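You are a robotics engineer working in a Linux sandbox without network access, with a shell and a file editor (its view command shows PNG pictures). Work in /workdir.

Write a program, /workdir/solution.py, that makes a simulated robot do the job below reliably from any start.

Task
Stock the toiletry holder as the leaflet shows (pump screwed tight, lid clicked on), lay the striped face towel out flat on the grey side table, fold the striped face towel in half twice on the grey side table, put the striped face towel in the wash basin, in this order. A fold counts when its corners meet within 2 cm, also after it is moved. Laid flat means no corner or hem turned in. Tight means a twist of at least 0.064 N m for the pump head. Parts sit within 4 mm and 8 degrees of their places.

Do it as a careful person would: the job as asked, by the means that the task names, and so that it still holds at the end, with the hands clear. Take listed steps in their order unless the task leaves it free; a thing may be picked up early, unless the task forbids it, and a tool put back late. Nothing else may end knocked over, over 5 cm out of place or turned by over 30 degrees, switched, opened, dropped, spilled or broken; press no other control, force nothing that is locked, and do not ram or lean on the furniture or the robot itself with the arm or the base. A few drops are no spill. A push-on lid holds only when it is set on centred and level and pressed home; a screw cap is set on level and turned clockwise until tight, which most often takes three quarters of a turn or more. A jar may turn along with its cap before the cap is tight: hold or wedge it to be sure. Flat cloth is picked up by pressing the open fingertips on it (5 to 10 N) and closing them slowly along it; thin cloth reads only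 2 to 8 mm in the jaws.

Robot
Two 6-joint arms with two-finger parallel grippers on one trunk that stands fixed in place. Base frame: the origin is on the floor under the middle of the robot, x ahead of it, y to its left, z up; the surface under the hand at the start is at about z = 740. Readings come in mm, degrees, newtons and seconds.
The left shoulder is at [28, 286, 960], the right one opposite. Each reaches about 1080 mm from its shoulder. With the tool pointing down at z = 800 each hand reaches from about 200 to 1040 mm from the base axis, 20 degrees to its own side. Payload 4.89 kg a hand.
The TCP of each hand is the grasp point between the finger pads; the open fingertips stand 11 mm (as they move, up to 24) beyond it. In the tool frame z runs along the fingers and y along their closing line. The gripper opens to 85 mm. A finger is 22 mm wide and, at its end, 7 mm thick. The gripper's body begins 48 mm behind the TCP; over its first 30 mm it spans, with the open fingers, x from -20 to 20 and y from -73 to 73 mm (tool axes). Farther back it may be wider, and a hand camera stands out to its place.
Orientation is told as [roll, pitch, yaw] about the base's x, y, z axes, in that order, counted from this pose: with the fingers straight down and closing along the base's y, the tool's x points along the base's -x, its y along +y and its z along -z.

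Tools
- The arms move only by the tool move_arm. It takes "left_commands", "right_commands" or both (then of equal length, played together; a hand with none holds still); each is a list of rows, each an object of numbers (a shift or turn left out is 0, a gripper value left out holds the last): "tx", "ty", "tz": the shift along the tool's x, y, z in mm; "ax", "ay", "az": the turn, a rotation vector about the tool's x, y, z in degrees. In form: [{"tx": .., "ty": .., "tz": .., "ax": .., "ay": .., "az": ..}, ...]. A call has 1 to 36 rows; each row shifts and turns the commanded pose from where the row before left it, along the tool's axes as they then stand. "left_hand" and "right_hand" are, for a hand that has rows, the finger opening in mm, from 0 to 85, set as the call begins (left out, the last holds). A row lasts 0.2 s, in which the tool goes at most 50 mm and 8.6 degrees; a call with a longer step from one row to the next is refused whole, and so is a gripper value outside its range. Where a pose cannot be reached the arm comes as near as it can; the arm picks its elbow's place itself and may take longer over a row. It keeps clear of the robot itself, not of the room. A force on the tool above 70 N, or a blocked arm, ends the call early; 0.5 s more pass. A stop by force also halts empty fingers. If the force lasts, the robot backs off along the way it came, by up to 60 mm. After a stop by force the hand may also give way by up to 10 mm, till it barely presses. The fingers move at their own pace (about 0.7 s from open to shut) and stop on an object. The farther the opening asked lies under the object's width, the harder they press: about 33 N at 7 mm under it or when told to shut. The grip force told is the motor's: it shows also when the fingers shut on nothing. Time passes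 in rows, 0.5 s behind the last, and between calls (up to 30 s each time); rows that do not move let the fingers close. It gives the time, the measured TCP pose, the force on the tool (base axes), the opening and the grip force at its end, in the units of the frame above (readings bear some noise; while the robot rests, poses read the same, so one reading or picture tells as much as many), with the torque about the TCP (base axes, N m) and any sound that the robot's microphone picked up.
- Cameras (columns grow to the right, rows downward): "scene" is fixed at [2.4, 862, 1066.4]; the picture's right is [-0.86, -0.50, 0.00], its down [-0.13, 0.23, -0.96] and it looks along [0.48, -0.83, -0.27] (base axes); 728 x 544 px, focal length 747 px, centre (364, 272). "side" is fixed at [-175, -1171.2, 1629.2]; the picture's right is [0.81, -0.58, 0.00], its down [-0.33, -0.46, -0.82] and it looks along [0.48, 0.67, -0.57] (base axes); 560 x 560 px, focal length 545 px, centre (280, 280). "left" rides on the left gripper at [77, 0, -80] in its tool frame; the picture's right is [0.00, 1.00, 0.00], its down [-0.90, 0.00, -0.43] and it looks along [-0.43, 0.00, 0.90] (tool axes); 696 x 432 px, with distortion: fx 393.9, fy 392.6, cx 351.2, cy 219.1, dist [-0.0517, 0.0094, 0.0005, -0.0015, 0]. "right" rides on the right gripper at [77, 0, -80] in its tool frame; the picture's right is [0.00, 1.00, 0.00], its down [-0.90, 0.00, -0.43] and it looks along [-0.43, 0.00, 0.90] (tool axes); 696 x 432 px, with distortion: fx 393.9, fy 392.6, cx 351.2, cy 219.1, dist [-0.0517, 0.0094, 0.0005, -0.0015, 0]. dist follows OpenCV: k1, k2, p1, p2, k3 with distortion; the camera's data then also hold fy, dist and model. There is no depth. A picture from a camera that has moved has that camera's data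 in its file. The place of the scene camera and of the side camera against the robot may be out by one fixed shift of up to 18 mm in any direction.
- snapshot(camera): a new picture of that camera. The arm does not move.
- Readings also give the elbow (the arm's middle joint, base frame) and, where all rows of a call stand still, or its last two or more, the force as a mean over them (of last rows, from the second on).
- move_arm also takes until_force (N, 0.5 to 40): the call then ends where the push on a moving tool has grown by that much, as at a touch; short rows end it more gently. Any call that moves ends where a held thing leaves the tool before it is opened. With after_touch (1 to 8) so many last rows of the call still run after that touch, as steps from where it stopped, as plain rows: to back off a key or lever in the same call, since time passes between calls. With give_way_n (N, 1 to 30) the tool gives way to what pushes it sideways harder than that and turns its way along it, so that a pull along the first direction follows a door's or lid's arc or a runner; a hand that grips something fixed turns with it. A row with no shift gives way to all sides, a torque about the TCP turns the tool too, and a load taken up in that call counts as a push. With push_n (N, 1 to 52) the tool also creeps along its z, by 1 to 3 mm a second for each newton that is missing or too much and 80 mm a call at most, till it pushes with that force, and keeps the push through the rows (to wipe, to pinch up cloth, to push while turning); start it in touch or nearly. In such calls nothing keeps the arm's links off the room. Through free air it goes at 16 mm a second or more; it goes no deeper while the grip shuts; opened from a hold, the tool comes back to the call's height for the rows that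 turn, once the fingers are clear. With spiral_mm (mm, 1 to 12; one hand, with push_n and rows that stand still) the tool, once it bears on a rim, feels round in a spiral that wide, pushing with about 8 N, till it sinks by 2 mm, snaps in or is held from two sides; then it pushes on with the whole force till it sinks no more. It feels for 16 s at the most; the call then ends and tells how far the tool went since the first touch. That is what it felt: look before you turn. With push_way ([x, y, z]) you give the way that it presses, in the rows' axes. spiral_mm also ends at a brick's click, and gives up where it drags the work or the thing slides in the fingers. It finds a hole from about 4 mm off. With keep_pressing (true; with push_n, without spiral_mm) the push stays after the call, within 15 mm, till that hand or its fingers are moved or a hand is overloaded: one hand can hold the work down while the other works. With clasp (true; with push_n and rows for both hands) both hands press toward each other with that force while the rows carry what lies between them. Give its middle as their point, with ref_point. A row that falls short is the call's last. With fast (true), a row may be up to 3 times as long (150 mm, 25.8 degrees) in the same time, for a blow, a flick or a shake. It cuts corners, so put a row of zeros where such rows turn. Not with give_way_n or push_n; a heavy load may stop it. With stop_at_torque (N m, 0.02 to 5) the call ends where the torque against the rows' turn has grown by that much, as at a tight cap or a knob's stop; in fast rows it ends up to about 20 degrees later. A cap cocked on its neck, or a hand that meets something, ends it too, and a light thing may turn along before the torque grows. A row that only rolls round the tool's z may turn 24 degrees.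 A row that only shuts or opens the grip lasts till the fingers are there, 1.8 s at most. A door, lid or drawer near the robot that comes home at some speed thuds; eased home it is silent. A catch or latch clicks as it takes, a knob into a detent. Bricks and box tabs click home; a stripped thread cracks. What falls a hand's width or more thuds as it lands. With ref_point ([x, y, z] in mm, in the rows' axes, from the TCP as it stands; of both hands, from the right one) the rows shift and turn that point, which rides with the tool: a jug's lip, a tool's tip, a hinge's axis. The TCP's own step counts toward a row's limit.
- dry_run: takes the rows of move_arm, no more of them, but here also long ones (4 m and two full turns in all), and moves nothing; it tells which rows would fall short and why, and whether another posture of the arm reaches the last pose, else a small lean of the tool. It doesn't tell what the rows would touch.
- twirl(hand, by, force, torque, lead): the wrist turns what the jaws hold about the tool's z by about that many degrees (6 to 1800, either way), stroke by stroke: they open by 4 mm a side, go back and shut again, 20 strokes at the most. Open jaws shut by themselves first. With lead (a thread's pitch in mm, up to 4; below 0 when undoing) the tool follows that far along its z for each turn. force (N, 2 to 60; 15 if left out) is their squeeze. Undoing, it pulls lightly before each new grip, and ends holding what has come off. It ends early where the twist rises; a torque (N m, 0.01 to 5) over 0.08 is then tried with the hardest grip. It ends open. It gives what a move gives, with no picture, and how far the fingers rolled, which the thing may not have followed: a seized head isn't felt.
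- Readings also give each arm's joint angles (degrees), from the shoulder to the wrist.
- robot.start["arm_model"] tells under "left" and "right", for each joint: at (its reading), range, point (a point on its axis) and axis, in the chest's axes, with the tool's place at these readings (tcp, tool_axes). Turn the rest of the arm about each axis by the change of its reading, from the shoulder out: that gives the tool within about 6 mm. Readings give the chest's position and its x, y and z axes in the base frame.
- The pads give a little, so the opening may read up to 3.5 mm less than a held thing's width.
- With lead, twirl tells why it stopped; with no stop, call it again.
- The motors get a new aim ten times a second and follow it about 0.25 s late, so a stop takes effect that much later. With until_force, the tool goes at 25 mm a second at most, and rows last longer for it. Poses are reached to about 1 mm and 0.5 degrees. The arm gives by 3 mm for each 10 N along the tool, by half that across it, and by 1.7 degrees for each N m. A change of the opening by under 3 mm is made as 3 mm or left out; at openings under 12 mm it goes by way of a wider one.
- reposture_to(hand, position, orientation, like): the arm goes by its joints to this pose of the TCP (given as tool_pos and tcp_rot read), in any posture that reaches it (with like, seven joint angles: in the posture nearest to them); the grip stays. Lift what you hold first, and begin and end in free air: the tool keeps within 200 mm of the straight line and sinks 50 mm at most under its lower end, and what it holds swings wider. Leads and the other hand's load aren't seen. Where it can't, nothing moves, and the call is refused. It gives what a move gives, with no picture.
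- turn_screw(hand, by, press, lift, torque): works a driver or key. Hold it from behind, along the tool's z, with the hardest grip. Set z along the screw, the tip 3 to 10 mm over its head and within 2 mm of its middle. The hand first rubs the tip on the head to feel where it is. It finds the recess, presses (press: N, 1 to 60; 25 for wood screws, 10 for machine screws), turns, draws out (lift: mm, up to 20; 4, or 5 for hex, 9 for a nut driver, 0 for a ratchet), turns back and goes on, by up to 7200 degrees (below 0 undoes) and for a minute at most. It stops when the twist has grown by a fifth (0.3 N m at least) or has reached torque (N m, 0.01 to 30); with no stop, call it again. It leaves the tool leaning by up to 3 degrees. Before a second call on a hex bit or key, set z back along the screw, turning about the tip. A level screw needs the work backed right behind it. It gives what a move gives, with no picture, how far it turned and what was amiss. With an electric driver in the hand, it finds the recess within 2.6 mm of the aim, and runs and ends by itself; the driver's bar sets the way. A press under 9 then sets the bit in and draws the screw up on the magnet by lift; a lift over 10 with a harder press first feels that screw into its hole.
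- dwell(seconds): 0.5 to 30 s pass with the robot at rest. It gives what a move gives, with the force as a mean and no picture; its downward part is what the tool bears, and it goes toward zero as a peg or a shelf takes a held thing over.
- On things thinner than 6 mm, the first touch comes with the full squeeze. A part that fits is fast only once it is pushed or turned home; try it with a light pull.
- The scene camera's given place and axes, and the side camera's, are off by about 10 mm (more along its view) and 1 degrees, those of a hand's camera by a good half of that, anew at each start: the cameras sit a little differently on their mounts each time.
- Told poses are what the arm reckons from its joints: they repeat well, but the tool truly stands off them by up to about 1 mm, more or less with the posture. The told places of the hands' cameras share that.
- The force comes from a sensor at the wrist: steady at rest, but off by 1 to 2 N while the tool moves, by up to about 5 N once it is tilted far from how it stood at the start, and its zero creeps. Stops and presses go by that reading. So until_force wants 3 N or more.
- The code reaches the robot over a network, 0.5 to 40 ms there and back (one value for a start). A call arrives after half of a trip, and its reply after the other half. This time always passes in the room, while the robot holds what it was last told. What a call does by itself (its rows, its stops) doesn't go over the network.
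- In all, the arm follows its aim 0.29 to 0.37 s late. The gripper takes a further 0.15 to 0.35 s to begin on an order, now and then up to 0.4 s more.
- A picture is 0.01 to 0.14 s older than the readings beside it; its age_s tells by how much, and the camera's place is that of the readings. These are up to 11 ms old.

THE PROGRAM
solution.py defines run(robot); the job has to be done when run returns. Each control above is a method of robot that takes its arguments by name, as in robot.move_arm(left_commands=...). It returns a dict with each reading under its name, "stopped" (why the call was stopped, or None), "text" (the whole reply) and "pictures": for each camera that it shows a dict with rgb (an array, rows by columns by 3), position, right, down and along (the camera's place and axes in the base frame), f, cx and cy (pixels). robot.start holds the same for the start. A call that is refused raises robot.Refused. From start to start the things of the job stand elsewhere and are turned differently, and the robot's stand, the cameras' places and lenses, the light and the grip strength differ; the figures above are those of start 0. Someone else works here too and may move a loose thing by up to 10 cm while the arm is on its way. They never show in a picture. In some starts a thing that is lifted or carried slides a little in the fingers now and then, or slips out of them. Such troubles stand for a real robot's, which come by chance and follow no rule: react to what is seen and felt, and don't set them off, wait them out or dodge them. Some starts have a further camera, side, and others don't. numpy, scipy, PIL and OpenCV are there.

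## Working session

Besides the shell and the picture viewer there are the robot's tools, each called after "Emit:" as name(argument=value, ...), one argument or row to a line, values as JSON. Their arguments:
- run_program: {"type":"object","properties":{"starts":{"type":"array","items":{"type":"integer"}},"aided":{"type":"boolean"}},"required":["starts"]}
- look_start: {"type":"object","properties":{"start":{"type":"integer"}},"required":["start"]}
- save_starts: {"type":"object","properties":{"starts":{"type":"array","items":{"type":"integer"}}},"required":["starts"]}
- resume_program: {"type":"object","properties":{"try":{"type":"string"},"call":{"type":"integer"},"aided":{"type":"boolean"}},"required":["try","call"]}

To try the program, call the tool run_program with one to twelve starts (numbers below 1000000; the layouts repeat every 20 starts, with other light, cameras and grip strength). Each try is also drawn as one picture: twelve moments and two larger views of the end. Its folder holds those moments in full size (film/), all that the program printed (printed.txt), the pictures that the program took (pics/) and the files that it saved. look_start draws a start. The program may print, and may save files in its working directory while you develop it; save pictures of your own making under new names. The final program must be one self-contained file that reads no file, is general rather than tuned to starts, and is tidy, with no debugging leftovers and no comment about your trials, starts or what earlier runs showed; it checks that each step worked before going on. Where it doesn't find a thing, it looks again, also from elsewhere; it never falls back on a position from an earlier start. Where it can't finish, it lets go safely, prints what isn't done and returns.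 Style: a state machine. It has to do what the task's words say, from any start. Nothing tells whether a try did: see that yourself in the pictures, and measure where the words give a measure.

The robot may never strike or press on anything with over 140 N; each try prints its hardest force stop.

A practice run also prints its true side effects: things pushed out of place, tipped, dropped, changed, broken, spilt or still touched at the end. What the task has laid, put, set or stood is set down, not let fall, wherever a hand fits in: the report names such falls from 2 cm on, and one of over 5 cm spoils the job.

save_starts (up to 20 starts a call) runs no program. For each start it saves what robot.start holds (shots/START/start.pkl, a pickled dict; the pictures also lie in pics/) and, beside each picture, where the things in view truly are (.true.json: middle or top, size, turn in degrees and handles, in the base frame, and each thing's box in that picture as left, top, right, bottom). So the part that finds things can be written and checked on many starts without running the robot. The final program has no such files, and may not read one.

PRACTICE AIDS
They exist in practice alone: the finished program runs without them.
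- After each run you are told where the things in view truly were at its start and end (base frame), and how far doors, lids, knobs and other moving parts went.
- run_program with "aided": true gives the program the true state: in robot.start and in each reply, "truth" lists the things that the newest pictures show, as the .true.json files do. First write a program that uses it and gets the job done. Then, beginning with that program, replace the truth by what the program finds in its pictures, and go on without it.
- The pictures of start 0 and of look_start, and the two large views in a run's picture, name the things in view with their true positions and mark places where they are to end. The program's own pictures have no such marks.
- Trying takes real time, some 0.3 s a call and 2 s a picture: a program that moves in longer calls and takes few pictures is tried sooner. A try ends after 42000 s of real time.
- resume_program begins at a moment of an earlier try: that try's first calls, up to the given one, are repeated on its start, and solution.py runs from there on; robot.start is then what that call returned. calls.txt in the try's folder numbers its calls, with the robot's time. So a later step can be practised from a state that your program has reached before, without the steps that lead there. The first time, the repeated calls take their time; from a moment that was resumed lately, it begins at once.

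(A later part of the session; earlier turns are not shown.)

```bash
cd /workdir; cat prog/25_parts.py prog/30_table.py prog/40_robot.py
```

```text
# ---------------------------------------------------------------------------------------------
# The things of the job, and finding them
# ---------------------------------------------------------------------------------------------

TABLE_TOP = 740.0
BOARD_TOP = 746.0

SHAPES = {
    'holder': Shape(block(220, 96, 0, 8), block(47.2, 47.2, 8, 35, x=-80, wall=2.7),
                    block(59, 87, 8, 14, x=-5, wall=2.5), drum(55, 8, 29.7, x=74, wall=2.5), step=3.5),
    'bottle': Shape(block(40, 40, 0, 69.5, corner=3.7, soft=3.7), drum(20.8, 69.5, 82.6, wall=2.5), step=2),
    'pump': Shape(drum(5.4, -33, 14), drum(29, 0, 18, wall=2.5), drum(28, 14, 18), drum(8.5, 18, 26.5),
                  drum(18, 26.5, 35.5), block(7.5, 21.7, 28, 34.5, y=-10.85), step=1.5),
    'dish': Shape(block(52, 80, 0, 18, wall=3), block(46, 74, 0, 12)),
    'soap': Shape(block(42, 68, 0, 22, corner=6.5, soft=6.5), step=2),
    'beaker': Shape(drum(47, 0, 70, wall=2.9), drum(41.2, 0, 3)),
    'lid': Shape(drum(55, 0, 10.8), drum(13.5, 10.8, 29.8, soft=2), drum(4.5, 29, 29.9), step=2),
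    'stand': Shape(drum(42, 0, 4), drum(17.8, 4, 49.5, wall=3.2), step=2),
    'board': Shape(block(320, 240, -6, 0), step=8),
    'basin': Shape(block(320, 210, 0, 50, corner=30, wall=3), step=6),
}

NOZZLE = Shape(block(7.5, 12, 28, 34.5, y=-15.7), step=1.5)

# Ranges of hue (0 to 180), saturation and brightness, in the order in which the things are sought.
COLOURS = {
    'holder': [((55, 25, 70), (92, 165, 255))],
    'beaker': [((96, 90, 30), (120, 255, 255))],
    'soap': [((140, 14, 150), (180, 150, 255)), ((0, 30, 120), (6, 150, 255))],
    'lid': [((5, 140, 130), (26, 255, 255))],
    'dish': [((0, 0, 180), (180, 45, 255))],
    'bottle': [((13, 35, 125), (40, 110, 255)), ((13, 20, 170), (40, 35, 255)), ((0, 0, 215), (180, 30, 255))],
    'pump': [((0, 0, 180), (180, 45, 255)), ((0, 10, 150), (25, 65, 255))],
}

# The tilts at which a thing can come to rest.
RESTING_TILTS = {'holder': (0,), 'beaker': (0, 0, 12, 90), 'soap': (0,), 'lid': (0, 12), 'dish': (0,),
                 'bottle': (0, 0, 15, 35, 90), 'pump': (0, 90, 107)}


def colour_mask(view, ranges):
    hsv = cv2.cvtColor(cv2.GaussianBlur(view.rgb, (0, 0), 0.8), cv2.COLOR_RGB2HSV)
    mask = np.max([cv2.inRange(hsv, low, high) for low, high in ranges], 0)
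    return cv2.morphologyEx(mask, cv2.MORPH_CLOSE, np.ones((7, 7))) > 0


class Finder:
    """Finds things near a place from several views: first by their colour, then by their edges."""

    CELL = 3.0

    def __init__(self, views, centre, reach):
        self.views = views
        self.corner = vec(centre[0] - reach, centre[1] - reach, TABLE_TOP - 6)
        counts = (int(2 * reach / self.CELL),) * 2 + (48,)
        self.points = (self.corner + self.CELL * np.moveaxis(np.indices(counts), 0, -1)).astype(np.float32)
        self.pixels = []
        for view in views:
            column, row = np.moveaxis(np.clip(view.project(self.points).round(), 0, view.size - 1), -1, 0)
            self.pixels.append((row * view.size[0] + column).astype(np.int32))
        self.seen = sum(view.clear.ravel()[pixels] for view, pixels in zip(views, self.pixels))

    def votes(self, name, others):
        """For each cell, how well the views agree that it has the thing's colour."""
        hits = sum((colour_mask(view, COLOURS[name]) * view.clear).ravel()[pixels]
                   for view, pixels in zip(self.views, self.pixels))
        votes = (hits / np.maximum(self.seen, 1.5).astype(np.float32)) ** 2
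        likely = np.nonzero(votes > 0.1)
        for shape, pose in others:
            local = carry(inverse(pose), self.points[likely])
            inside = np.all((local > shape.low - (2, 2, 12)) & (local < shape.high + (2, 2, 12)), 1)
            votes[tuple(index[inside] for index in likely)] = 0
        return votes

    def blobs(self, shape, votes):
        """Places where a patch of about the shape's size has its colour."""
        size = np.mean(shape.high[:2] - shape.low[:2]) / self.CELL
        flat = cv2.GaussianBlur(votes[:, :, 4:7 + int(0.6 * shape.high[2] / self.CELL)].mean(2), (0, 0), size / 4)
        lead = flat - cv2.GaussianBlur(flat, (0, 0), size * 0.7)
        peaks = np.argwhere((lead == cv2.dilate(lead, np.ones((int(size / 2) * 2 + 1,) * 2))) & (lead > 0.02))
        return [self.points[i, j, 0] for i, j in sorted(peaks, key=lambda peak: -lead[tuple(peak)])[:7]]

    def guesses(self, name, votes, blob):
        """Poses near a blob that put the thing's surface on its colour and its surroundings off it."""
        shape, random = SHAPES[name], np.random.default_rng(1)
        skin, halo = shape.shell(-0.5, 110) - shape.middle, shape.shell(9, 70) - shape.middle

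        def merit(turns, middles):
            points = np.vstack([skin, halo]) @ turns.transpose(0, 2, 1) + middles[:, None]
            cells = np.clip(((points - self.corner) / self.CELL + 0.5).astype(int), 0, np.array(votes.shape) - 1)
            found = votes[cells[..., 0], cells[..., 1], cells[..., 2]]
            foot = points[:, :len(skin), 2].min(1)
            return (found[:, :len(skin)].mean(1) - 0.7 * found[:, len(skin):].mean(1)
                    - 0.03 * np.maximum(TABLE_TOP - foot, 0) - 0.01 * np.maximum(foot - BOARD_TOP - 3, 0))

        angles = random.uniform(0, 360, (1200 * len(RESTING_TILTS[name]), 3))
        angles[:, 1] = random.choice(RESTING_TILTS[name], len(angles))
        turns = Rotation.from_euler('ZYZ', angles, degrees=True).as_matrix()
        middles = blob + random.normal(0, norm(shape.high - shape.low) / 9, (len(angles), 3))
        middles[:, 2] = BOARD_TOP - (turns[:, 2] @ skin.T).min(1)
        merits = merit(turns, middles)
        best = np.argsort(-merits)[:40]
        turns, middles, merits = turns[best], middles[best], merits[best]
        sway = vec(1, 1, 1) if max(RESTING_TILTS[name]) > 20 else vec(0.2, 0.2, 1)
        for size in np.geomspace(6, 1, 70):
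            nudges = Rotation.from_rotvec(random.normal(0, 1.5 * size, (len(best), 3)) * sway, degrees=True)
            new_turns, new_middles = nudges.as_matrix() @ turns, middles + random.normal(0, size / 2, middles.shape)
            new_merits = merit(new_turns, new_middles)
            gain = new_merits > merits
            turns[gain], middles[gain], merits[gain] = new_turns[gain], new_middles[gain], new_merits[gain]
        guesses = []
        for k in np.argsort(-merits):
            pose = frame(turns[k], middles[k]) @ shift(-shape.middle)
            if len(guesses) < 6 and all(shape.distance(carry(inverse(other) @ pose, skin + shape.middle)).max() > 5
                                        for _, other in guesses):
                guesses.append((merits[k], pose))
        return guesses

    def find(self, name, others):
        """The thing's pose and the share of its edges that were found."""
        shape, votes = SHAPES[name], self.votes(name, others)
        best, best_share = None, 0.0
        guesses = [self.guesses(name, votes, blob) for blob in self.blobs(shape, votes)]
        for merit, guess in sorted(itertools.chain(*guesses), key=lambda guess: -guess[0]):
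            if best_share > 0.52 or merit < 0.15:
                break
            for half in (0, 180) if name == 'holder' else (0,):
                pose, share = fit(shape, guess @ turn(half * Z), self.views, others, spans=(12, 6, 3, 2))
                if share > best_share:
                    best, best_share = pose, share
        if best is None:
            return None, 0.0
        if name == 'pump':
            best = turn_nozzle(best, self.views, others)
        return fit(shape, best, self.views, others, spans=(4, 2))


def turn_nozzle(pump, views, others):
    """The pump's pose, rolled about its axis to where the pictures show its nozzle."""
    def support(pose):
        bodies, total = Bodies([(SHAPES['pump'], pose), *others]), 0.0
        for view in views:
            _, offsets, strengths = edge_samples(NOZZLE, pose, view, bodies, 3)
            total += np.sum((strengths * np.exp(-0.5 * (offsets / 1.5) ** 2)).max(1) - 0.35)
        return total

    return max((pump @ turn(roll * Z) for roll in range(0, 360, 8)), key=support)


# ---------------------------------------------------------------------------------------------
# The table seen from above
# ---------------------------------------------------------------------------------------------

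TABLE_SIZE = vec(690, 990)
LEAFLET_WIDTH = 420.0

GREY = [((0, 0, 25), (180, 80, 255))]
DULL = [((0, 0, 0), (180, 100, 200))]
PINK = [((150, 35, 70), (180, 170, 255)), ((0, 35, 70), (8, 170, 255))]
GREEN = [((55, 120, 20), (92, 255, 170))]
YELLOW = [((13, 125, 60), (30, 255, 255))]

MAP_CELL = 2.5
MAP_POINTS = np.stack(np.meshgrid(np.arange(100, 1150, MAP_CELL), np.arange(-750, 750, MAP_CELL), [0.0],
                                  indexing='ij'), -1)[:, :, 0].astype(np.float32)


def map_of(views, height, feature):
    """The mean of a feature of the pictures over a level plane; NaN where no picture shows it."""
    total, count = 0.0, 0.0
    for view in views:
        pixels = view.project(MAP_POINTS + height * Z).astype(np.float32)
        seen = cv2.remap(view.clear, pixels, None, cv2.INTER_NEAREST)
        total += seen * cv2.remap(feature(view).astype(np.float32), pixels, None, cv2.INTER_LINEAR)
        count += seen
    return np.where(count > 0, total / np.maximum(count, 1), np.nan).astype(np.float32)


def brightness(view):
    return 4 * np.log(view.rgb.max(2) + 10.0)


def coloured(ranges):
    return lambda view: colour_mask(view, ranges)


def within(pose, half_sizes):
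    """The cells of the map that lie in a rectangle."""
    return np.all(np.abs(carry(inverse(pose), MAP_POINTS)[..., :2]) < half_sizes, -1)


def match_outline(plan, points, normals, yaws, allowed, height):
    """The pose at which the map is most often higher inside an outline than outside, and how often."""
    rows, columns = np.nonzero(allowed)
    margin = 260
    padded = np.pad(plan, margin, constant_values=np.nan)

    def window(offset):
        i, j = np.round(offset[:2] / MAP_CELL).astype(int) + margin
        return padded[rows.min() + i:rows.max() + i + 1, columns.min() + j:columns.max() + j + 1]

    best = (None, 0.0)
    for yaw in yaws:
        inner, outer = (carry(turn(yaw * Z), points + side * normals) for side in (-3.5, 3.5))
        score = sum(np.nan_to_num(np.clip(window(a) - window(b), -1, 1)) for a, b in zip(inner, outer))
        score = cv2.GaussianBlur(score, (3, 3), 0)[rows - rows.min(), columns - columns.min()] / len(points)
        k = score.argmax()
        if score[k] > best[1]:
            best = (shift(MAP_POINTS[rows[k], columns[k]] + height * Z) @ turn(yaw * Z), score[k])
    return best


def find_table(views):
    plan = map_of(views, TABLE_TOP, coloured(GREY))
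    return match_outline(plan, *ring(*TABLE_SIZE / 2, 0, 12), [0], within(shift((630, 0, 0)), (250, 300)), TABLE_TOP)


def board_guesses(views, table):
    """Likely poses of the dark board, the best first."""
    plan = -map_of(views, BOARD_TOP, brightness)
    plan[~(map_of(views, BOARD_TOP, coloured(DULL)) > 0.7) | ~within(table, TABLE_SIZE / 2 + 10)] = np.nan
    allowed = within(table @ shift((-70, 300, 0)), (135, 130))
    for _ in range(5):
        pose, _ = match_outline(plan, *ring(160, 120, 0, 20), range(-30, 31, 2), allowed, BOARD_TOP)
        if pose is None:
            return
        yield fit(SHAPES['board'], pose, views, spans=(5, 3), give=(0.02, 0.02, 1, 3, 3, 0.1))[0]
        allowed &= ~within(pose, (12, 12))


def find_board(views, table, others):
    """The poses of the board and of the pump's stand, which is part of it."""
    for board in board_guesses(views, table):
        stand, share = fit(SHAPES['stand'], board @ shift((-20, 6, 0)), views, others,
                           give=(0.05, 0.05, 0.1, 10, 10, 0.5))
        if share > 0.35:
            return board, stand
    return None


def find_basin(views, table):
    plan = map_of(views, TABLE_TOP + 50, coloured(PINK))
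    pose, _ = match_outline(plan, *ring(160, 105, 30, 20), range(-39, 40, 3),
                            within(table @ shift((-50, -320, 0)), (250, 200)), TABLE_TOP)
    if pose is None:
        return None, 0.0
    return max((fit(SHAPES['basin'], pose @ shift((x, y, 0)), views, spans=(10, 5, 3, 2),
                    give=(0.02, 0.02, 10, 30, 30, 0.2)) for x in (-12, 0, 12) for y in (-24, -12, 0, 12)),
               key=lambda result: result[1])


def find_leaflet(views, table):
    """The middle of the leaflet's foot; it leans back along this pose's x."""
    plan = map_of(views, TABLE_TOP, brightness)
    half = LEAFLET_WIDTH / 2
    points = [(0, y, 0) for y in np.arange(-half + 5, half, 10)] + [(x, y, 0) for x in (8, 16, 24) for y in (-half, half)]
    normals = [-X if x == 0 else np.sign(y) * Y for x, y, _ in points]
    return match_outline(plan, np.array(points), np.array(normals), range(-20, 21),
                         within(table @ shift((120, 0, 0)), (200, 140)), TABLE_TOP)


def find_heap(views, table, ranges):
    """The middle and the radius of the largest heap of cloth of a colour on the table."""
    mask = (map_of(views, TABLE_TOP + 15, coloured(ranges)) > 0.6) & within(table, TABLE_SIZE / 2 - 10)
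    count, labels, stats, _ = cv2.connectedComponentsWithStats(cv2.erode(mask.astype(np.uint8), np.ones((5, 5))))
    if count < 2 or stats[1:, cv2.CC_STAT_AREA].max() < 600:
        return None
    points = MAP_POINTS[labels == 1 + stats[1:, cv2.CC_STAT_AREA].argmax()]
    (x, y), radius = cv2.minEnclosingCircle(np.ascontiguousarray(points[:, :2]))
    return vec(x, y, TABLE_TOP), radius


def surroundings(table, board, leaflet, heaps):
    """Rough shapes of what stands around the parts: both tables, the board, the leaflet, cloth."""
    placed = [(Shape(block(*TABLE_SIZE, -60, 0), block(1400, 600, -60, 44, y=TABLE_SIZE[1] / 2 + 325)), table),
              (SHAPES['board'], board),
              (Shape(block(80, LEAFLET_WIDTH + 50, -20, 290, x=36)), leaflet @ turn(18 * Y))]
    for middle, radius, height in heaps:
        placed.append((Shape(drum(1.5 * radius, 0, 35, soft=15), drum(radius, 0, height, soft=30)), shift(middle)))
    return placed


# ---------------------------------------------------------------------------------------------
# The robot
# ---------------------------------------------------------------------------------------------

HANDS = ('left', 'right')
STILL = {'tx': 0.0}


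class Setback(Exception):
    """A step did not go as planned."""


class Arm:
    """The kinematics of an arm in its usual posture, with the elbow and the wrist up."""

    def __init__(self, model, chest, tool):
        real = norm(np.array(model['axis'])) > 0.5
        self.rest, self.range = np.array(model['at'])[real], np.array(model['range'])[real]
        self.points = carry(chest, model['point'])[real]
        self.axes = unit(np.array(model['axis'])[real] @ chest[:3, :3].T)
        self.tool = tool

    def forward(self, angles):
        """The tool's pose, and a point on each joint's axis and its direction."""
        pose, points, axes = np.eye(4), [], []
        for point, axis, angle in zip(self.points, self.axes, angles - self.rest):
            points.append(carry(pose, point))
            axes.append(pose[:3, :3] @ axis)
            pose = pose @ turn(axis * angle, point)
        return pose @ self.tool, np.array(points), np.array(axes)

    def solve(self, goal):
        """The joint angles for a pose of the tool, or None if it is out of reach."""
        angles = self.rest.copy()
        angles[-1] -= heading(self.tool[:3, :3].T @ goal[:3, 0] + self.tool[:3, :3].T @ np.cross(goal[:3, 1], -Z))
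        for _ in range(25):
            pose, points, axes = self.forward(angles)
            twist = cv2.Rodrigues(goal[:3, :3] @ pose[:3, :3].T)[0][:, 0]
            miss = np.concatenate([place_of(goal) - place_of(pose), 200 * twist])
            if norm(miss) < 0.5:
                angles[-1] = wrapped(angles[-1])
                return angles if np.all((angles > self.range[:, 0]) & (angles < self.range[:, 1])) else None
            effect = np.vstack([np.cross(axes, place_of(pose) - points).T, 200 * axes.T])
            step = np.degrees(np.linalg.solve(effect.T @ effect + 50 * np.eye(6), effect.T @ miss))
            angles += step * min(1, 25 / np.abs(step).max())
        return None

    def strain(self, pose):
        """A cost that grows toward the limits of the arm; infinite beyond them."""
        angles = self.solve(pose)
        if angles is None:
            return math.inf
        room = np.minimum(angles - self.range[:, 0], self.range[:, 1] - angles)
        if room.min() < 3 or angles[2] < 12 or not 18 < angles[4] < 162:
            return math.inf
        return np.sum(np.maximum(1 - room / 15, 0)) + max(30 - angles[2], 0) / 10 + ((angles[4] - 90) / 60) ** 4

    def sweep(self, start, goal, count):
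        """Poses along the straight line, turned the way that keeps the wrist within its range."""
        first, last = self.solve(start), self.solve(goal)
        poses = []
        for part in np.linspace(0, 1, count + 1)[1:-1]:
            if first is None or last is None:
                axes = (start @ turn(part * turn_between(start, goal)))[:3, :3]
            else:
                axes = self.forward(first + part * (last - first))[0][:3, :3]
            poses.append(frame(axes, place_of(start) + part * (place_of(goal) - place_of(start))))
        return poses + [goal]


class Hands:
    """Moves the hands through poses, and keeps the last readings."""

    def __init__(self, robot):
        self.robot, self.readings = robot, dict(robot.start)
        chest = frame(np.transpose(robot.start['chest axes']), robot.start['chest position'])
        self.arms = {hand: Arm(robot.start['arm_model'][hand], chest, self.pose(hand)) for hand in HANDS}
        self.mounts = dict.fromkeys(HANDS)

    def pose(self, hand='left'):
        axes = Rotation.from_euler('xyz', self.readings[hand + '_tcp_rot'], degrees=True).as_matrix()
        return frame(axes, self.readings[hand + '_tool_pos']) @ turn(180 * Y)

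    def width(self, hand='left'):
        return self.readings[hand + '_grip_width']

    def force(self, hand='left'):
        return np.array(self.readings[hand + '_ft_force'], float)

    def moment(self, hand='left'):
        return np.array(self.readings[hand + '_moment'], float)

    def send(self, rows, **options):
        """Plays each hand's rows; returns why they were stopped, or None."""
        for first in range(0, len(next(iter(rows.values()))), 36):
            commands = {hand + '_commands': steps[first:first + 36] for hand, steps in rows.items()}
            self.readings.update(self.robot.move_arm(**commands, **options))
            if self.readings['stopped']:
                break
        return self.readings['stopped']

    def follow(self, ways, step=45.0, twist=8.0, rest=0, **options):
        """Takes each hand through its poses, in rows of at most `step` mm and `twist` degrees."""
        now, rows = {hand: self.pose(hand) for hand in ways}, {hand: [] for hand in ways}
        for goals in zip(*ways.values()):
            legs = {hand: (place_of(goal) - place_of(now[hand]), turn_between(now[hand], goal))
                    for hand, goal in zip(ways, goals)}
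            count = math.ceil(max(max(norm(way) / step, norm(spin) / twist, 1) for way, spin in legs.values()))
            for hand, (way, spin) in legs.items():
                for _ in range(count):
                    move = now[hand][:3, :3].T @ way / count
                    rows[hand].append(dict(zip(('tx', 'ty', 'tz', 'ax', 'ay', 'az'), map(float, (*move, *spin / count)))))
                    now[hand] = now[hand] @ shift(move) @ turn(spin / count)
        return self.send({hand: steps + [STILL] * rest for hand, steps in rows.items()}, **options)

    def go(self, *poses, hand='left', **options):
        return self.follow({hand: poses}, **options)

    def grip(self, opening, hand='left'):
        self.send({hand: [STILL]}, **{hand + '_hand': float(np.clip(opening, 0, 85))})
        return self.width(hand)

    def arrived(self, pose, hand='left'):
        now = self.pose(hand)
        return norm(place_of(now) - place_of(pose)) < 5 and norm(turn_between(now, pose)) < 3

    def snapshot(self, hand='left'):
        picture = self.robot.snapshot(camera=hand)['pictures'][hand]
        return View(picture, self.pose(hand), self.width(hand), self.mounts[hand])


def viewpoint(target, distance, yaw, pitch):
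    """The tool's pose from which its camera sees the target a little above the picture's middle."""
    axes = tool_pose((0, 0, 0), yaw, pitch)[:3, :3]
    return frame(axes, target - axes @ (vec(77, 0, -80) + distance * vec(-0.29, 0, 0.957)))
```

```bash
cd /workdir; cat prog/50_plan.py prog/60_stock.py; cat dev_tail.py x.py build.sh
```

```text
# ---------------------------------------------------------------------------------------------
# Planning how to take a part and where to bring it
# ---------------------------------------------------------------------------------------------

# In the leaflet's order: what a part sits on, where, how far it goes in, and the turns that look alike.
Seat = collections.namedtuple('Seat', 'parent offset depth turns')
ANY_TURN = range(0, 360, 15)
SEATS = {
    'bottle': Seat('holder', vec(-80, 0, 8), 27, range(0, 360, 90)),
    'pump': Seat('bottle', vec(0, 0, 76), 7, ANY_TURN),
    'dish': Seat('holder', vec(-5, 0, 8), 6, (0, 180)),
    'soap': Seat('dish', vec(0, 0, 12), 6, (0, 180)),
    'beaker': Seat('holder', vec(74, 0, 8), 22, ANY_TURN),
    'lid': Seat('beaker', vec(0, 0, 62), 8, ANY_TURN),
}

# Where a part may be held: the height on its axis, its width there, the hand's yaws and pitches about
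# that point, and how far the fingertips go past it.
Hold = collections.namedtuple('Hold', 'height width yaws pitches bites')
SLIGHT = (0, 10, -10, 20, -20)
STEEP = (0, 15, -15, 30, -30, 45, -45, 55, -55, 65, -65)
HOLDS = {
    'bottle': [Hold(56, 40, range(0, 360, 90), STEEP, (12,))],
    'pump': [Hold(10, 29, ANY_TURN, STEEP, (7, 4))],
    'dish': [Hold(13, 80, (0, 180), SLIGHT, (5, 3)), Hold(13, 52, (90, 270), SLIGHT, (5, 3))],
    'soap': [Hold(13, 68, (0, 180), SLIGHT, (5, 3)), Hold(13, 42, (90, 270), SLIGHT, (5, 3))],
    'beaker': [Hold(56, 47, ANY_TURN, STEEP, (12,))],
    'lid': [Hold(6, 55, ANY_TURN, SLIGHT, (4, 2))],
}

# `tool` is the tool's pose in the part's frame.
Grasp = collections.namedtuple('Grasp', 'cost tool width opening')

BACK_OFF = 55.0


@functools.lru_cache(maxsize=None)
def hand_points(opening):
    """Points all over the hand, close together on the fingers."""
    points = []
    for x, y, z, hx, hy, hz, corner, _, _ in hand_shape(opening).prisms:
        step = 5 if z + hz > -12 else 14
        outline = ring(hx, hy, corner, step)[0]
        points += [outline + (x, y, level) for level in np.linspace(z - hz, z + hz, 2 + int(hz / step))]
    return np.vstack(points)


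def crowding(bodies, poses, opening):
    """A cost that grows as the hand comes near the bodies; infinite where it touches one."""
    gaps = np.min([bodies.gaps(carry(pose, hand_points(round(opening)))) for pose in poses], 0)
    return math.inf if gaps.min() < 1 else np.sum(np.maximum(1 - gaps / 10, 0) ** 2) * 3


def backed(tool, distance):
    return tool @ shift(-distance * Z)


def lean(tool):
    return angle_between(tool[:3, 2], -Z)


def pose_cost(arm, bodies, tool, width, opening):
    """How awkward it is to bring the open hand to a pose and to close it there."""
    cost = (lean(tool) / 35) ** 2 if lean(tool) < 72 else math.inf
    for more in (lambda: crowding(bodies, [backed(tool, d) for d in (0, 20, BACK_OFF)], opening) / 2,
                 lambda: crowding(bodies, [tool], width) / 2,
                 lambda: max(arm.strain(tool), arm.strain(backed(tool, BACK_OFF)))):
        cost += more() if cost < math.inf else 0
    return cost


def grasps_on(name, pose, holds):
    """All the ways to hold a part in which the hand touches it with its pads alone."""
    shape, upward = SHAPES[name], pose[2, :3]
    for hold in holds:
        phase = heading(upward) if hold.yaws is ANY_TURN and upward[2] < 0.99 else 0
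        for yaw, pitch, bite in itertools.product(hold.yaws, hold.pitches, hold.bites):
            tool = tool_pose(hold.height * Z, phase + yaw, pitch) @ shift((bite - finger_reach(hold.width)) * Z)
            if lean(pose @ tool) > 65 or shape.distance(carry(tool, hand_points(hold.width + 2))).min() < 0.2:
                continue
            yield Grasp((hold.bites[0] - bite) * 0.15 + (pitch / 60) ** 2, tool, hold.width, min(hold.width + 20, 85))


def seat_poses(name, parent):
    return [parent @ shift(SEATS[name].offset) @ turn(angle * Z) for angle in SEATS[name].turns]


def best_goal(arm, bodies, grasp, start, goals):
    """The part's goal that is easiest to reach with a grasp, and its cost."""
    here, best = arm.solve(start), (math.inf, None)
    for goal in goals:
        tool = goal @ grasp.tool
        cost = pose_cost(arm, bodies, tool, grasp.width, min(grasp.width + 10, 85))
        if cost < best[0]:
            cost += abs(arm.solve(tool)[-1] - here[-1]) / 300
            if cost < best[0]:
                best = (cost, goal)
    return best


def picks_of(arm, bodies, name, pose, holds, shunned):
    """The grasps that can be made on a part where it lies, with their whole cost, the cheapest first."""
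    picks = []
    for grasp in grasps_on(name, pose, holds):
        tool = pose @ grasp.tool
        cost = grasp.cost + sum(2 for other in shunned if norm(turn_between(other, tool)) < 10)
        more, opening = min((pose_cost(arm, bodies, tool, grasp.width, opening) + 0.04 * (grasp.opening - opening), opening)
                            for opening in {grasp.opening, min(grasp.width + 10, 85)})
        if more < math.inf:
            picks.append(grasp._replace(cost=cost + more, opening=opening))
    return sorted(picks, key=lambda grasp: grasp.cost)


def plan_move(arm, bodies, name, pose, goals, holds, shunned=()):
    """The cost, the grasp and the goal of the easiest move; no grasp if there is none."""
    best = (math.inf, None, None)
    for grasp in picks_of(arm, bodies, name, pose, holds, shunned):
        if grasp.cost + (min(lean(goal @ grasp.tool) for goal in goals) / 35) ** 2 < best[0]:
            cost, goal = best_goal(arm, bodies, grasp, pose @ grasp.tool, goals)
            if grasp.cost + cost < best[0]:
                best = (grasp.cost + cost, grasp, goal)
    return best


def handy_places(bodies, name, pose, board):
    """Poses in which the part could rest on the board, well clear of everything else."""
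    shape = SHAPES[name]
    lying = angle_between(pose[:3, 2], Z) > 60
    axes = frame(pose[:3, :3]) if lying else turn(heading(pose[:3, 0]) * Z)
    resting = axes @ shift(-shape.middle)
    resting = shift(-carry(resting, shape.shell(0, 400))[:, 2].min() * Z) @ resting
    spots = [carry(board, (x, y, 0)) for x in range(-110, 111, 20) for y in range(-70, 71, 20)]
    circle = ring(50, 50, 50, 15)[0]
    rooms = [np.minimum(bodies.gaps(spot + np.vstack([circle * size for size in (0.1, 0.4, 0.7, 1)]) + 22 * Z), 14).min()
             + min(spot[0] - 400, 0) / 20 for spot in spots]
    return [shift(spots[k]) @ turn(yaw * Z) @ resting
            for k in np.argsort(rooms)[::-1][:3] for yaw in range(0, 360, 30)]


# ---------------------------------------------------------------------------------------------
# What is known about the table
# ---------------------------------------------------------------------------------------------

PARKED = {'left': tool_pose((450, 380, 1080)), 'right': tool_pose((420, -520, 1100))}
ROUND_VIEWS = ((-90, 10), (0, -10), (0, 45), (90, 10))


def note(*words):
    print(*words)


class Scene:
    def __init__(self):
        self.table = self.board = self.leaflet = None
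        self.heaps = []
        self.poses = {}
        self.seated = {}  # each seated part's pose in its parent's frame

    def things(self, *without):
        return [(SHAPES[name], pose) for name, pose in self.poses.items() if name not in without]

    def bodies(self, *without):
        return Bodies(surroundings(self.table, self.board, self.leaflet, self.heaps) + self.things(*without))

    def put(self, name, pose):
        """Notes a thing's pose; what is seated on it goes along."""
        self.poses[name] = pose
        for child, seat in self.seated.items():
            if SEATS[child].parent == name:
                self.put(child, pose @ seat)

    def agreement(self, name, pose, views, others):
        """The share of the thing's surface that is in sight, and the share of that which has its colour."""
        points = carry(pose, SHAPES[name].shell(-0.7, 200))
        seen, right = 0, 0
        for view in views:
            pixels = view.project(points)
            free = View.read(view.clear, pixels) > 0
            if others:
                free &= ~Bodies(others).hide(points, view.eye)
            seen += free.sum()
            right += View.read(colour_mask(view, COLOURS[name]).astype(np.uint8), pixels)[free].sum()
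        return seen / len(points), right / max(seen, 1)

    def track(self, name, views, extra=(), give=(1.5, 1.5, 5, 8, 8, 1.5)):
        """Refines a thing's pose from the last one; says whether the pictures bear it out."""
        if name not in self.poses:
            return False
        others = self.things(name) + list(extra)
        pose, share = max((fit(SHAPES[name], self.poses[name], views, others, spans, give)
                           for spans in ((4, 2, 2), (12, 6, 3, 2))), key=lambda result: result[1])
        seen, colour = self.agreement(name, pose, views, others)
        note('  track', name, round(share, 2), round(seen, 2), round(colour, 2), (place_of(pose) - place_of(self.poses[name])).round(1))
        if share < 0.3 or colour < 0.3:
            return False
        self.put(name, pose)
        return True

    def locate(self, views, centre):
        """Finds the holder and all parts; returns the names of those that were not found."""
        names = ('holder', *SEATS)
        missing = [name for name in names if not self.track(name, views, give=(10,) * 6)]
        finder = Finder(views, centre, 260) if missing else None
        for name in COLOURS:
            if name not in missing or name in self.seated and self.track(name, views):
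                missing = [other for other in missing if other != name]
                continue
            pose, share = finder.find(name, self.things(*missing))
            note('  find', name, round(share, 2))
            if share > 0.3:
                self.seated.pop(name, None)
                self.put(name, pose)
                missing.remove(name)
        return missing

    def misfit(self, name):
        """How far a part is from its seat: across and along the seat's axis in mm, and in degrees."""
        seats = seat_poses(name, self.poses[SEATS[name].parent])
        offset = carry(inverse(seats[0]), place_of(self.poses[name]))
        if SEATS[name].turns is ANY_TURN:
            angle = angle_between(seats[0][:3, 2], self.poses[name][:3, 2])
        else:
            angle = min(norm(turn_between(seat, self.poses[name])) for seat in seats)
        return norm(offset[:2]), offset[2], angle


# ---------------------------------------------------------------------------------------------
# The job, as a state machine: each state does one step and returns the next state
# ---------------------------------------------------------------------------------------------

class Stocking:
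    def __init__(self, robot):
        self.hands, self.scene = Hands(robot), Scene()
        self.arm = self.hands.arms['left']
        self.part = self.grasp = self.goal = None
        self.shunned = []
        self.fastened = set()

    def travel(self, goal, opening=None, load=None):
        """Brings the left hand, and the part that it holds, over everything in its way."""
        start, bodies = self.hands.pose(), self.scene.bodies(load)
        points = hand_points(round(max(self.hands.width(), opening or 0) / 5) * 5)
        if load:
            points = np.vstack([points, carry(inverse(self.grasp.tool), SHAPES[load].shell(0, 200))])
        wanted = min(15, *(bodies.gaps(carry(pose, points)).min() - 2 for pose in (start, goal)))
        count = 2 + int(max(norm(place_of(goal) - place_of(start)) / 25, norm(turn_between(start, goal)) / 12))
        for level in [0, *(max(start[2, 3], goal[2, 3]) + np.arange(0, 200, 25))]:
            first, last = (shift(max(level - pose[2, 3], 0) * Z) @ pose for pose in (start, goal))
            way = self.arm.sweep(first, last, count)
            if all(bodies.gaps(carry(pose, points)).min() > wanted for pose in way):
                break
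        way = [first] * int(first[2, 3] > start[2, 3] + 1) + way[1::2] + [last] + [goal] * int(last[2, 3] > goal[2, 3] + 1)
        pace = {} if load else {'step': 90, 'twist': 22, 'fast': True}
        if opening is not None:
            pace['left_hand'] = float(opening)
        stopped = self.hands.go(*way, rest=2, **pace)
        if stopped:
            raise Setback(f'the hand was stopped on its way: {stopped}')
        return self.hands.arrived(goal)

    def look_round(self, centre, distance=350, stances=ROUND_VIEWS):
        views = []
        for yaw, pitch in stances:
            poses = (viewpoint(centre, distance, yaw * part, pitch * part + 25 * (1 - part)) for part in (1, 0.6, 0.3, 0))
            pose = next((pose for pose in poses if self.arm.strain(pose) < math.inf), None)
            if pose is not None:
                self.fly(pose)
                views.append(self.hands.snapshot())
        return views

    def fly(self, goal, hand='left'):
        """Moves an empty hand between two poses high above the things."""
        way = self.hands.arms[hand].sweep(self.hands.pose(hand), goal, 4)
        stopped = self.hands.go(*way, hand=hand, step=130, twist=24, rest=2, fast=True, **{hand + '_hand': 85.0})
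        if stopped:
            raise Setback(f'the {hand} hand was stopped on its way: {stopped}')

    def map_table(self):
        scene = self.scene
        self.fly(shift(40 * Z) @ self.hands.pose('right'), 'right')
        self.fly(PARKED['right'], 'right')
        views = self.look_round(vec(540, -20, TABLE_TOP), 520, [(0, 25)])
        views += self.look_round(vec(470, 300, TABLE_TOP), 520, [(0, 25)])
        table, _ = find_table(views)
        self.centre = carry(table, (-150, 345, 15))
        views += self.look_round(self.centre, 370)
        self.hands.mounts['left'], count = calibrate(views)
        for view in views:
            view.mount = self.hands.mounts['left']
        scene.table, _ = find_table(views)
        scene.leaflet, _ = find_leaflet(views, scene.table)
        heaps = [(find_heap(views, scene.table, colour), height) for colour, height in ((GREEN, 112), (YELLOW, 70))]
        scene.heaps = [(*heap, height) for heap, height in heaps if heap]
        missing = scene.locate(views[1:], self.centre)
        scene.board, scene.poses['stand'] = find_board(views[1:], scene.table, scene.things())
        note('mapped', count, missing)
        return 'survey' if missing else 'choose_part'

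    def survey(self):
        self.hands.go(frame(self.hands.pose()[:3, :3], np.maximum(place_of(self.hands.pose()), (0, -999, 960))))
        missing = self.scene.locate(self.look_round(self.centre, 370), self.centre)
        if missing:
            raise Setback(f'not found: {missing}')
        return 'choose_part'

    def choose_part(self):
        scene = self.scene
        for name in SEATS:
            self.part = name
            if name not in scene.seated:
                return 'take'
            if name in ('pump', 'lid') and name not in self.fastened:
                return 'screw' if name == 'pump' else 'press'
        return 'done'

    def plan(self):
        """Picks the grasp and the goal: the part's seat, or else a handier place to take it from."""
        scene, name = self.scene, self.part
        bodies, pose = scene.bodies(name), scene.poses[name]
        seats = seat_poses(name, scene.poses[SEATS[name].parent])
        cost, self.grasp, self.goal = plan_move(self.arm, bodies, name, pose, seats, HOLDS[name], self.shunned)
        self.direct = self.grasp is not None
        if not self.direct:
            raise Setback(f'no way to take the {name}')
        note('plan', name, round(cost, 1), self.grasp.width, self.grasp.opening, round(lean(pose @ self.grasp.tool)), round(lean(self.goal @ self.grasp.tool)))

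    def close_on(self, name):
        """Looks at the part from close by, and closes the fingers on it."""
        hands, scene, grasp = self.hands, self.scene, self.grasp
        if not self.travel(backed(scene.poses[name] @ grasp.tool, BACK_OFF), grasp.opening):
            raise Setback(f'the hand did not get to the {name}')
        if not scene.track(name, [hands.snapshot()]):
            raise Setback(f'the {name} is not where it was')
        tool = scene.poses[name] @ grasp.tool
        hands.go(backed(tool, 30))
        if hands.go(tool, step=5, until_force=6) and norm(place_of(hands.pose()) - place_of(tool)) > 2.5:
            raise Setback(f'the fingers met something on the way to the {name}')
        width = hands.grip(grasp.width - 8)
        note('  grip', width, hands.readings['left_grip_force'], hands.force())
        if not -5 < width - grasp.width < 3:
            raise Setback(f'the fingers did not close on the {name} as planned')

    def take(self):
        self.plan()
        self.close_on(self.part)
        self.grasp = self.grasp._replace(tool=inverse(self.scene.poses[self.part]) @ self.hands.pose())
        stopped = self.hands.go(shift(55 * Z) @ self.hands.pose(), step=20, rest=1)
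        if stopped:
            raise Setback(f'the {self.part} did not come up: {stopped}')
        return 'bring'

    def check_hold(self, view):
        """Sees how the part sits in the fingers."""
        name, tool = self.part, view.tool
        expected = tool @ inverse(self.grasp.tool)
        others = self.scene.things(name)
        tries = [expected] + [shift(slide * tool[:3, 2]) @ turn(tip * tool[:3, 1], place_of(tool)) @ expected
                              for slide in (0, 5, 10) for tip in (0, -12, 12)][1:]
        best = (None, 0.0)
        for guess in tries:
            result = fit(SHAPES[name], guess, [view], others, (12, 6, 3, 2), (1.5, 8, 2, 5, 1.5, 5), tool[:3, :3])
            best = max(best, result, key=lambda result: result[1])
            if best[1] > 0.5:
                break
        note('  hold', round(best[1], 2), turn_between(expected, best[0]).round(1), (place_of(best[0]) - place_of(expected)).round(1), self.hands.width())
        if best[1] < 0.25:
            raise Setback(f'the {name} is not in the fingers as it should be')
        self.grasp = self.grasp._replace(tool=inverse(best[0]) @ tool)
        return best[0]

    def bring(self):
        """Carries the part over its seat and lines it up by eye."""
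        hands, scene, name = self.hands, self.scene, self.part
        seat = SEATS[name]
        turned = inverse(scene.poses[seat.parent]) @ self.goal
        under = seat.depth - SHAPES[name].low[2]
        for height in (under + 18, seat.depth + 6):
            over = scene.poses[seat.parent] @ turned @ shift(height * Z) @ self.grasp.tool
            if height > under + 10:
                if not self.travel(over, load=name):
                    raise Setback(f'the hand did not get over the seat of the {name}')
            elif hands.go(backed(over, 0), step=5, rest=2, until_force=5):
                raise Setback(f'the {name} met something above its seat')
            view = hands.snapshot()
            held = [(SHAPES[name], self.check_hold(view))]
            scene.poses.pop(name, None)
            if not scene.track(seat.parent, [view], held):
                raise Setback(f'the {seat.parent} is not where it was')
            hands.go(scene.poses[seat.parent] @ turned @ shift(height * Z) @ self.grasp.tool, step=10)
        self.goal = scene.poses[seat.parent] @ turned
        return 'seat'

    def height_over_goal(self):
        return carry(inverse(self.goal), place_of(self.hands.pose() @ inverse(self.grasp.tool)))[2]

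    def seat(self):
        hands, scene, name = self.hands, self.scene, self.part
        stopped = hands.go(self.goal @ shift(-8 * Z) @ self.grasp.tool, step=2, until_force=4)
        note('  seat', bool(stopped), round(self.height_over_goal(), 1), hands.force())
        scene.poses[name] = hands.pose() @ inverse(self.grasp.tool)
        return 'let_go'

    def let_go(self):
        hands, scene, name = self.hands, self.scene, self.part
        hands.grip(self.grasp.width + 10)
        hands.go(backed(hands.pose(), BACK_OFF), step=20, rest=2)
        if not scene.track(name, [hands.snapshot()], give=(4, 4, 4, 3, 3, 5)):
            raise Setback(f'the {name} did not stay where it was put')
        note('  misfit', np.round(scene.misfit(name), 1))
        scene.seated[name] = inverse(scene.poses[SEATS[name].parent]) @ scene.poses[name]
        return 'choose_part'


import json as _json, time as _time, pickle as _pickle, os as _os, traceback as _tb
np.set_printoptions(suppress=True,precision=2,linewidth=200)
class Rec:
    def __init__(s, robot):
        s._r = robot; s.start = robot.start; s.Refused = robot.Refused; s.n = 0
        s.f = open('log.jsonl', 'w'); s._w('start', {}, robot.start, 0)
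    def _w(s, name, k, r, dt):
        d = {a: b for a, b in r.items() if a not in ('pictures',)}
        d['cams'] = {c: {a: np.asarray(b).tolist() for a, b in p.items() if a != 'rgb'} for c, p in r.get('pictures', {}).items()}
        s.f.write(_json.dumps(dict(n=s.n, name=name, args=k, dt=dt, reply=d), default=lambda o: np.asarray(o).tolist()) + '\n'); s.f.flush()
    def __getattr__(s, name):
        def f(**k):
            t = _time.time(); s.n += 1
            r = getattr(s._r, name)(**k); s._w(name, k, r, _time.time() - t); return r
        return f
_log=open('notes.txt','w')
def note(*w):
    print(*w,file=_log,flush=True)
def _plain(o):
    if isinstance(o,Grasp): return ('Grasp',tuple(o))
    return o
def save_state(job,state,robot):
    d={k:_plain(v) for k,v in vars(job).items() if k not in('hands','scene','arm')}
    _pickle.dump(dict(state=state,job=d,scene=vars(job.scene),readings={k:v for k,v in job.hands.readings.items() if k!='pictures'},mounts=job.hands.mounts,start={k:v for k,v in job._start.items() if k!='pictures'}),open(f'state_{robot.n:03d}_{state}.pkl','wb'))
def load_state(cls,robot,path):
    d=_pickle.load(open(path,'rb'));now=robot.start;robot.start=d['start'];job=cls(robot)
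    for k,v in d['job'].items(): setattr(job,k,Grasp(*v[1]) if isinstance(v,tuple) and v and isinstance(v[0],str) and v[0]=='Grasp' else v)
    vars(job.scene).update(d['scene']);job.hands.readings.update(d['readings']);job.hands.mounts=d['mounts'];job._start=d['start']
    return job,d['state']
def run(robot):
    robot=Rec(robot);job=Stocking(robot);job._start={k:v for k,v in robot.start.items() if k!='pictures'};state='map_table'
    while state not in('done','press'):
        save_state(job,state,robot);note('==',state,robot.n,job.hands.readings['time'])
        if state=='screw': job.fastened.add('pump');state='choose_part';continue
        try: state=getattr(job,state)()
        except Setback as e: print(state,e);note(e);break
    job.hands.snapshot()
#!/bin/bash
# build.sh [extra files] -> solution.py ; lib.py is always the plain concatenation of prog/
cd /workdir; cat prog/*.py > lib.py; cat prog/*.py "$@" > solution.py
```

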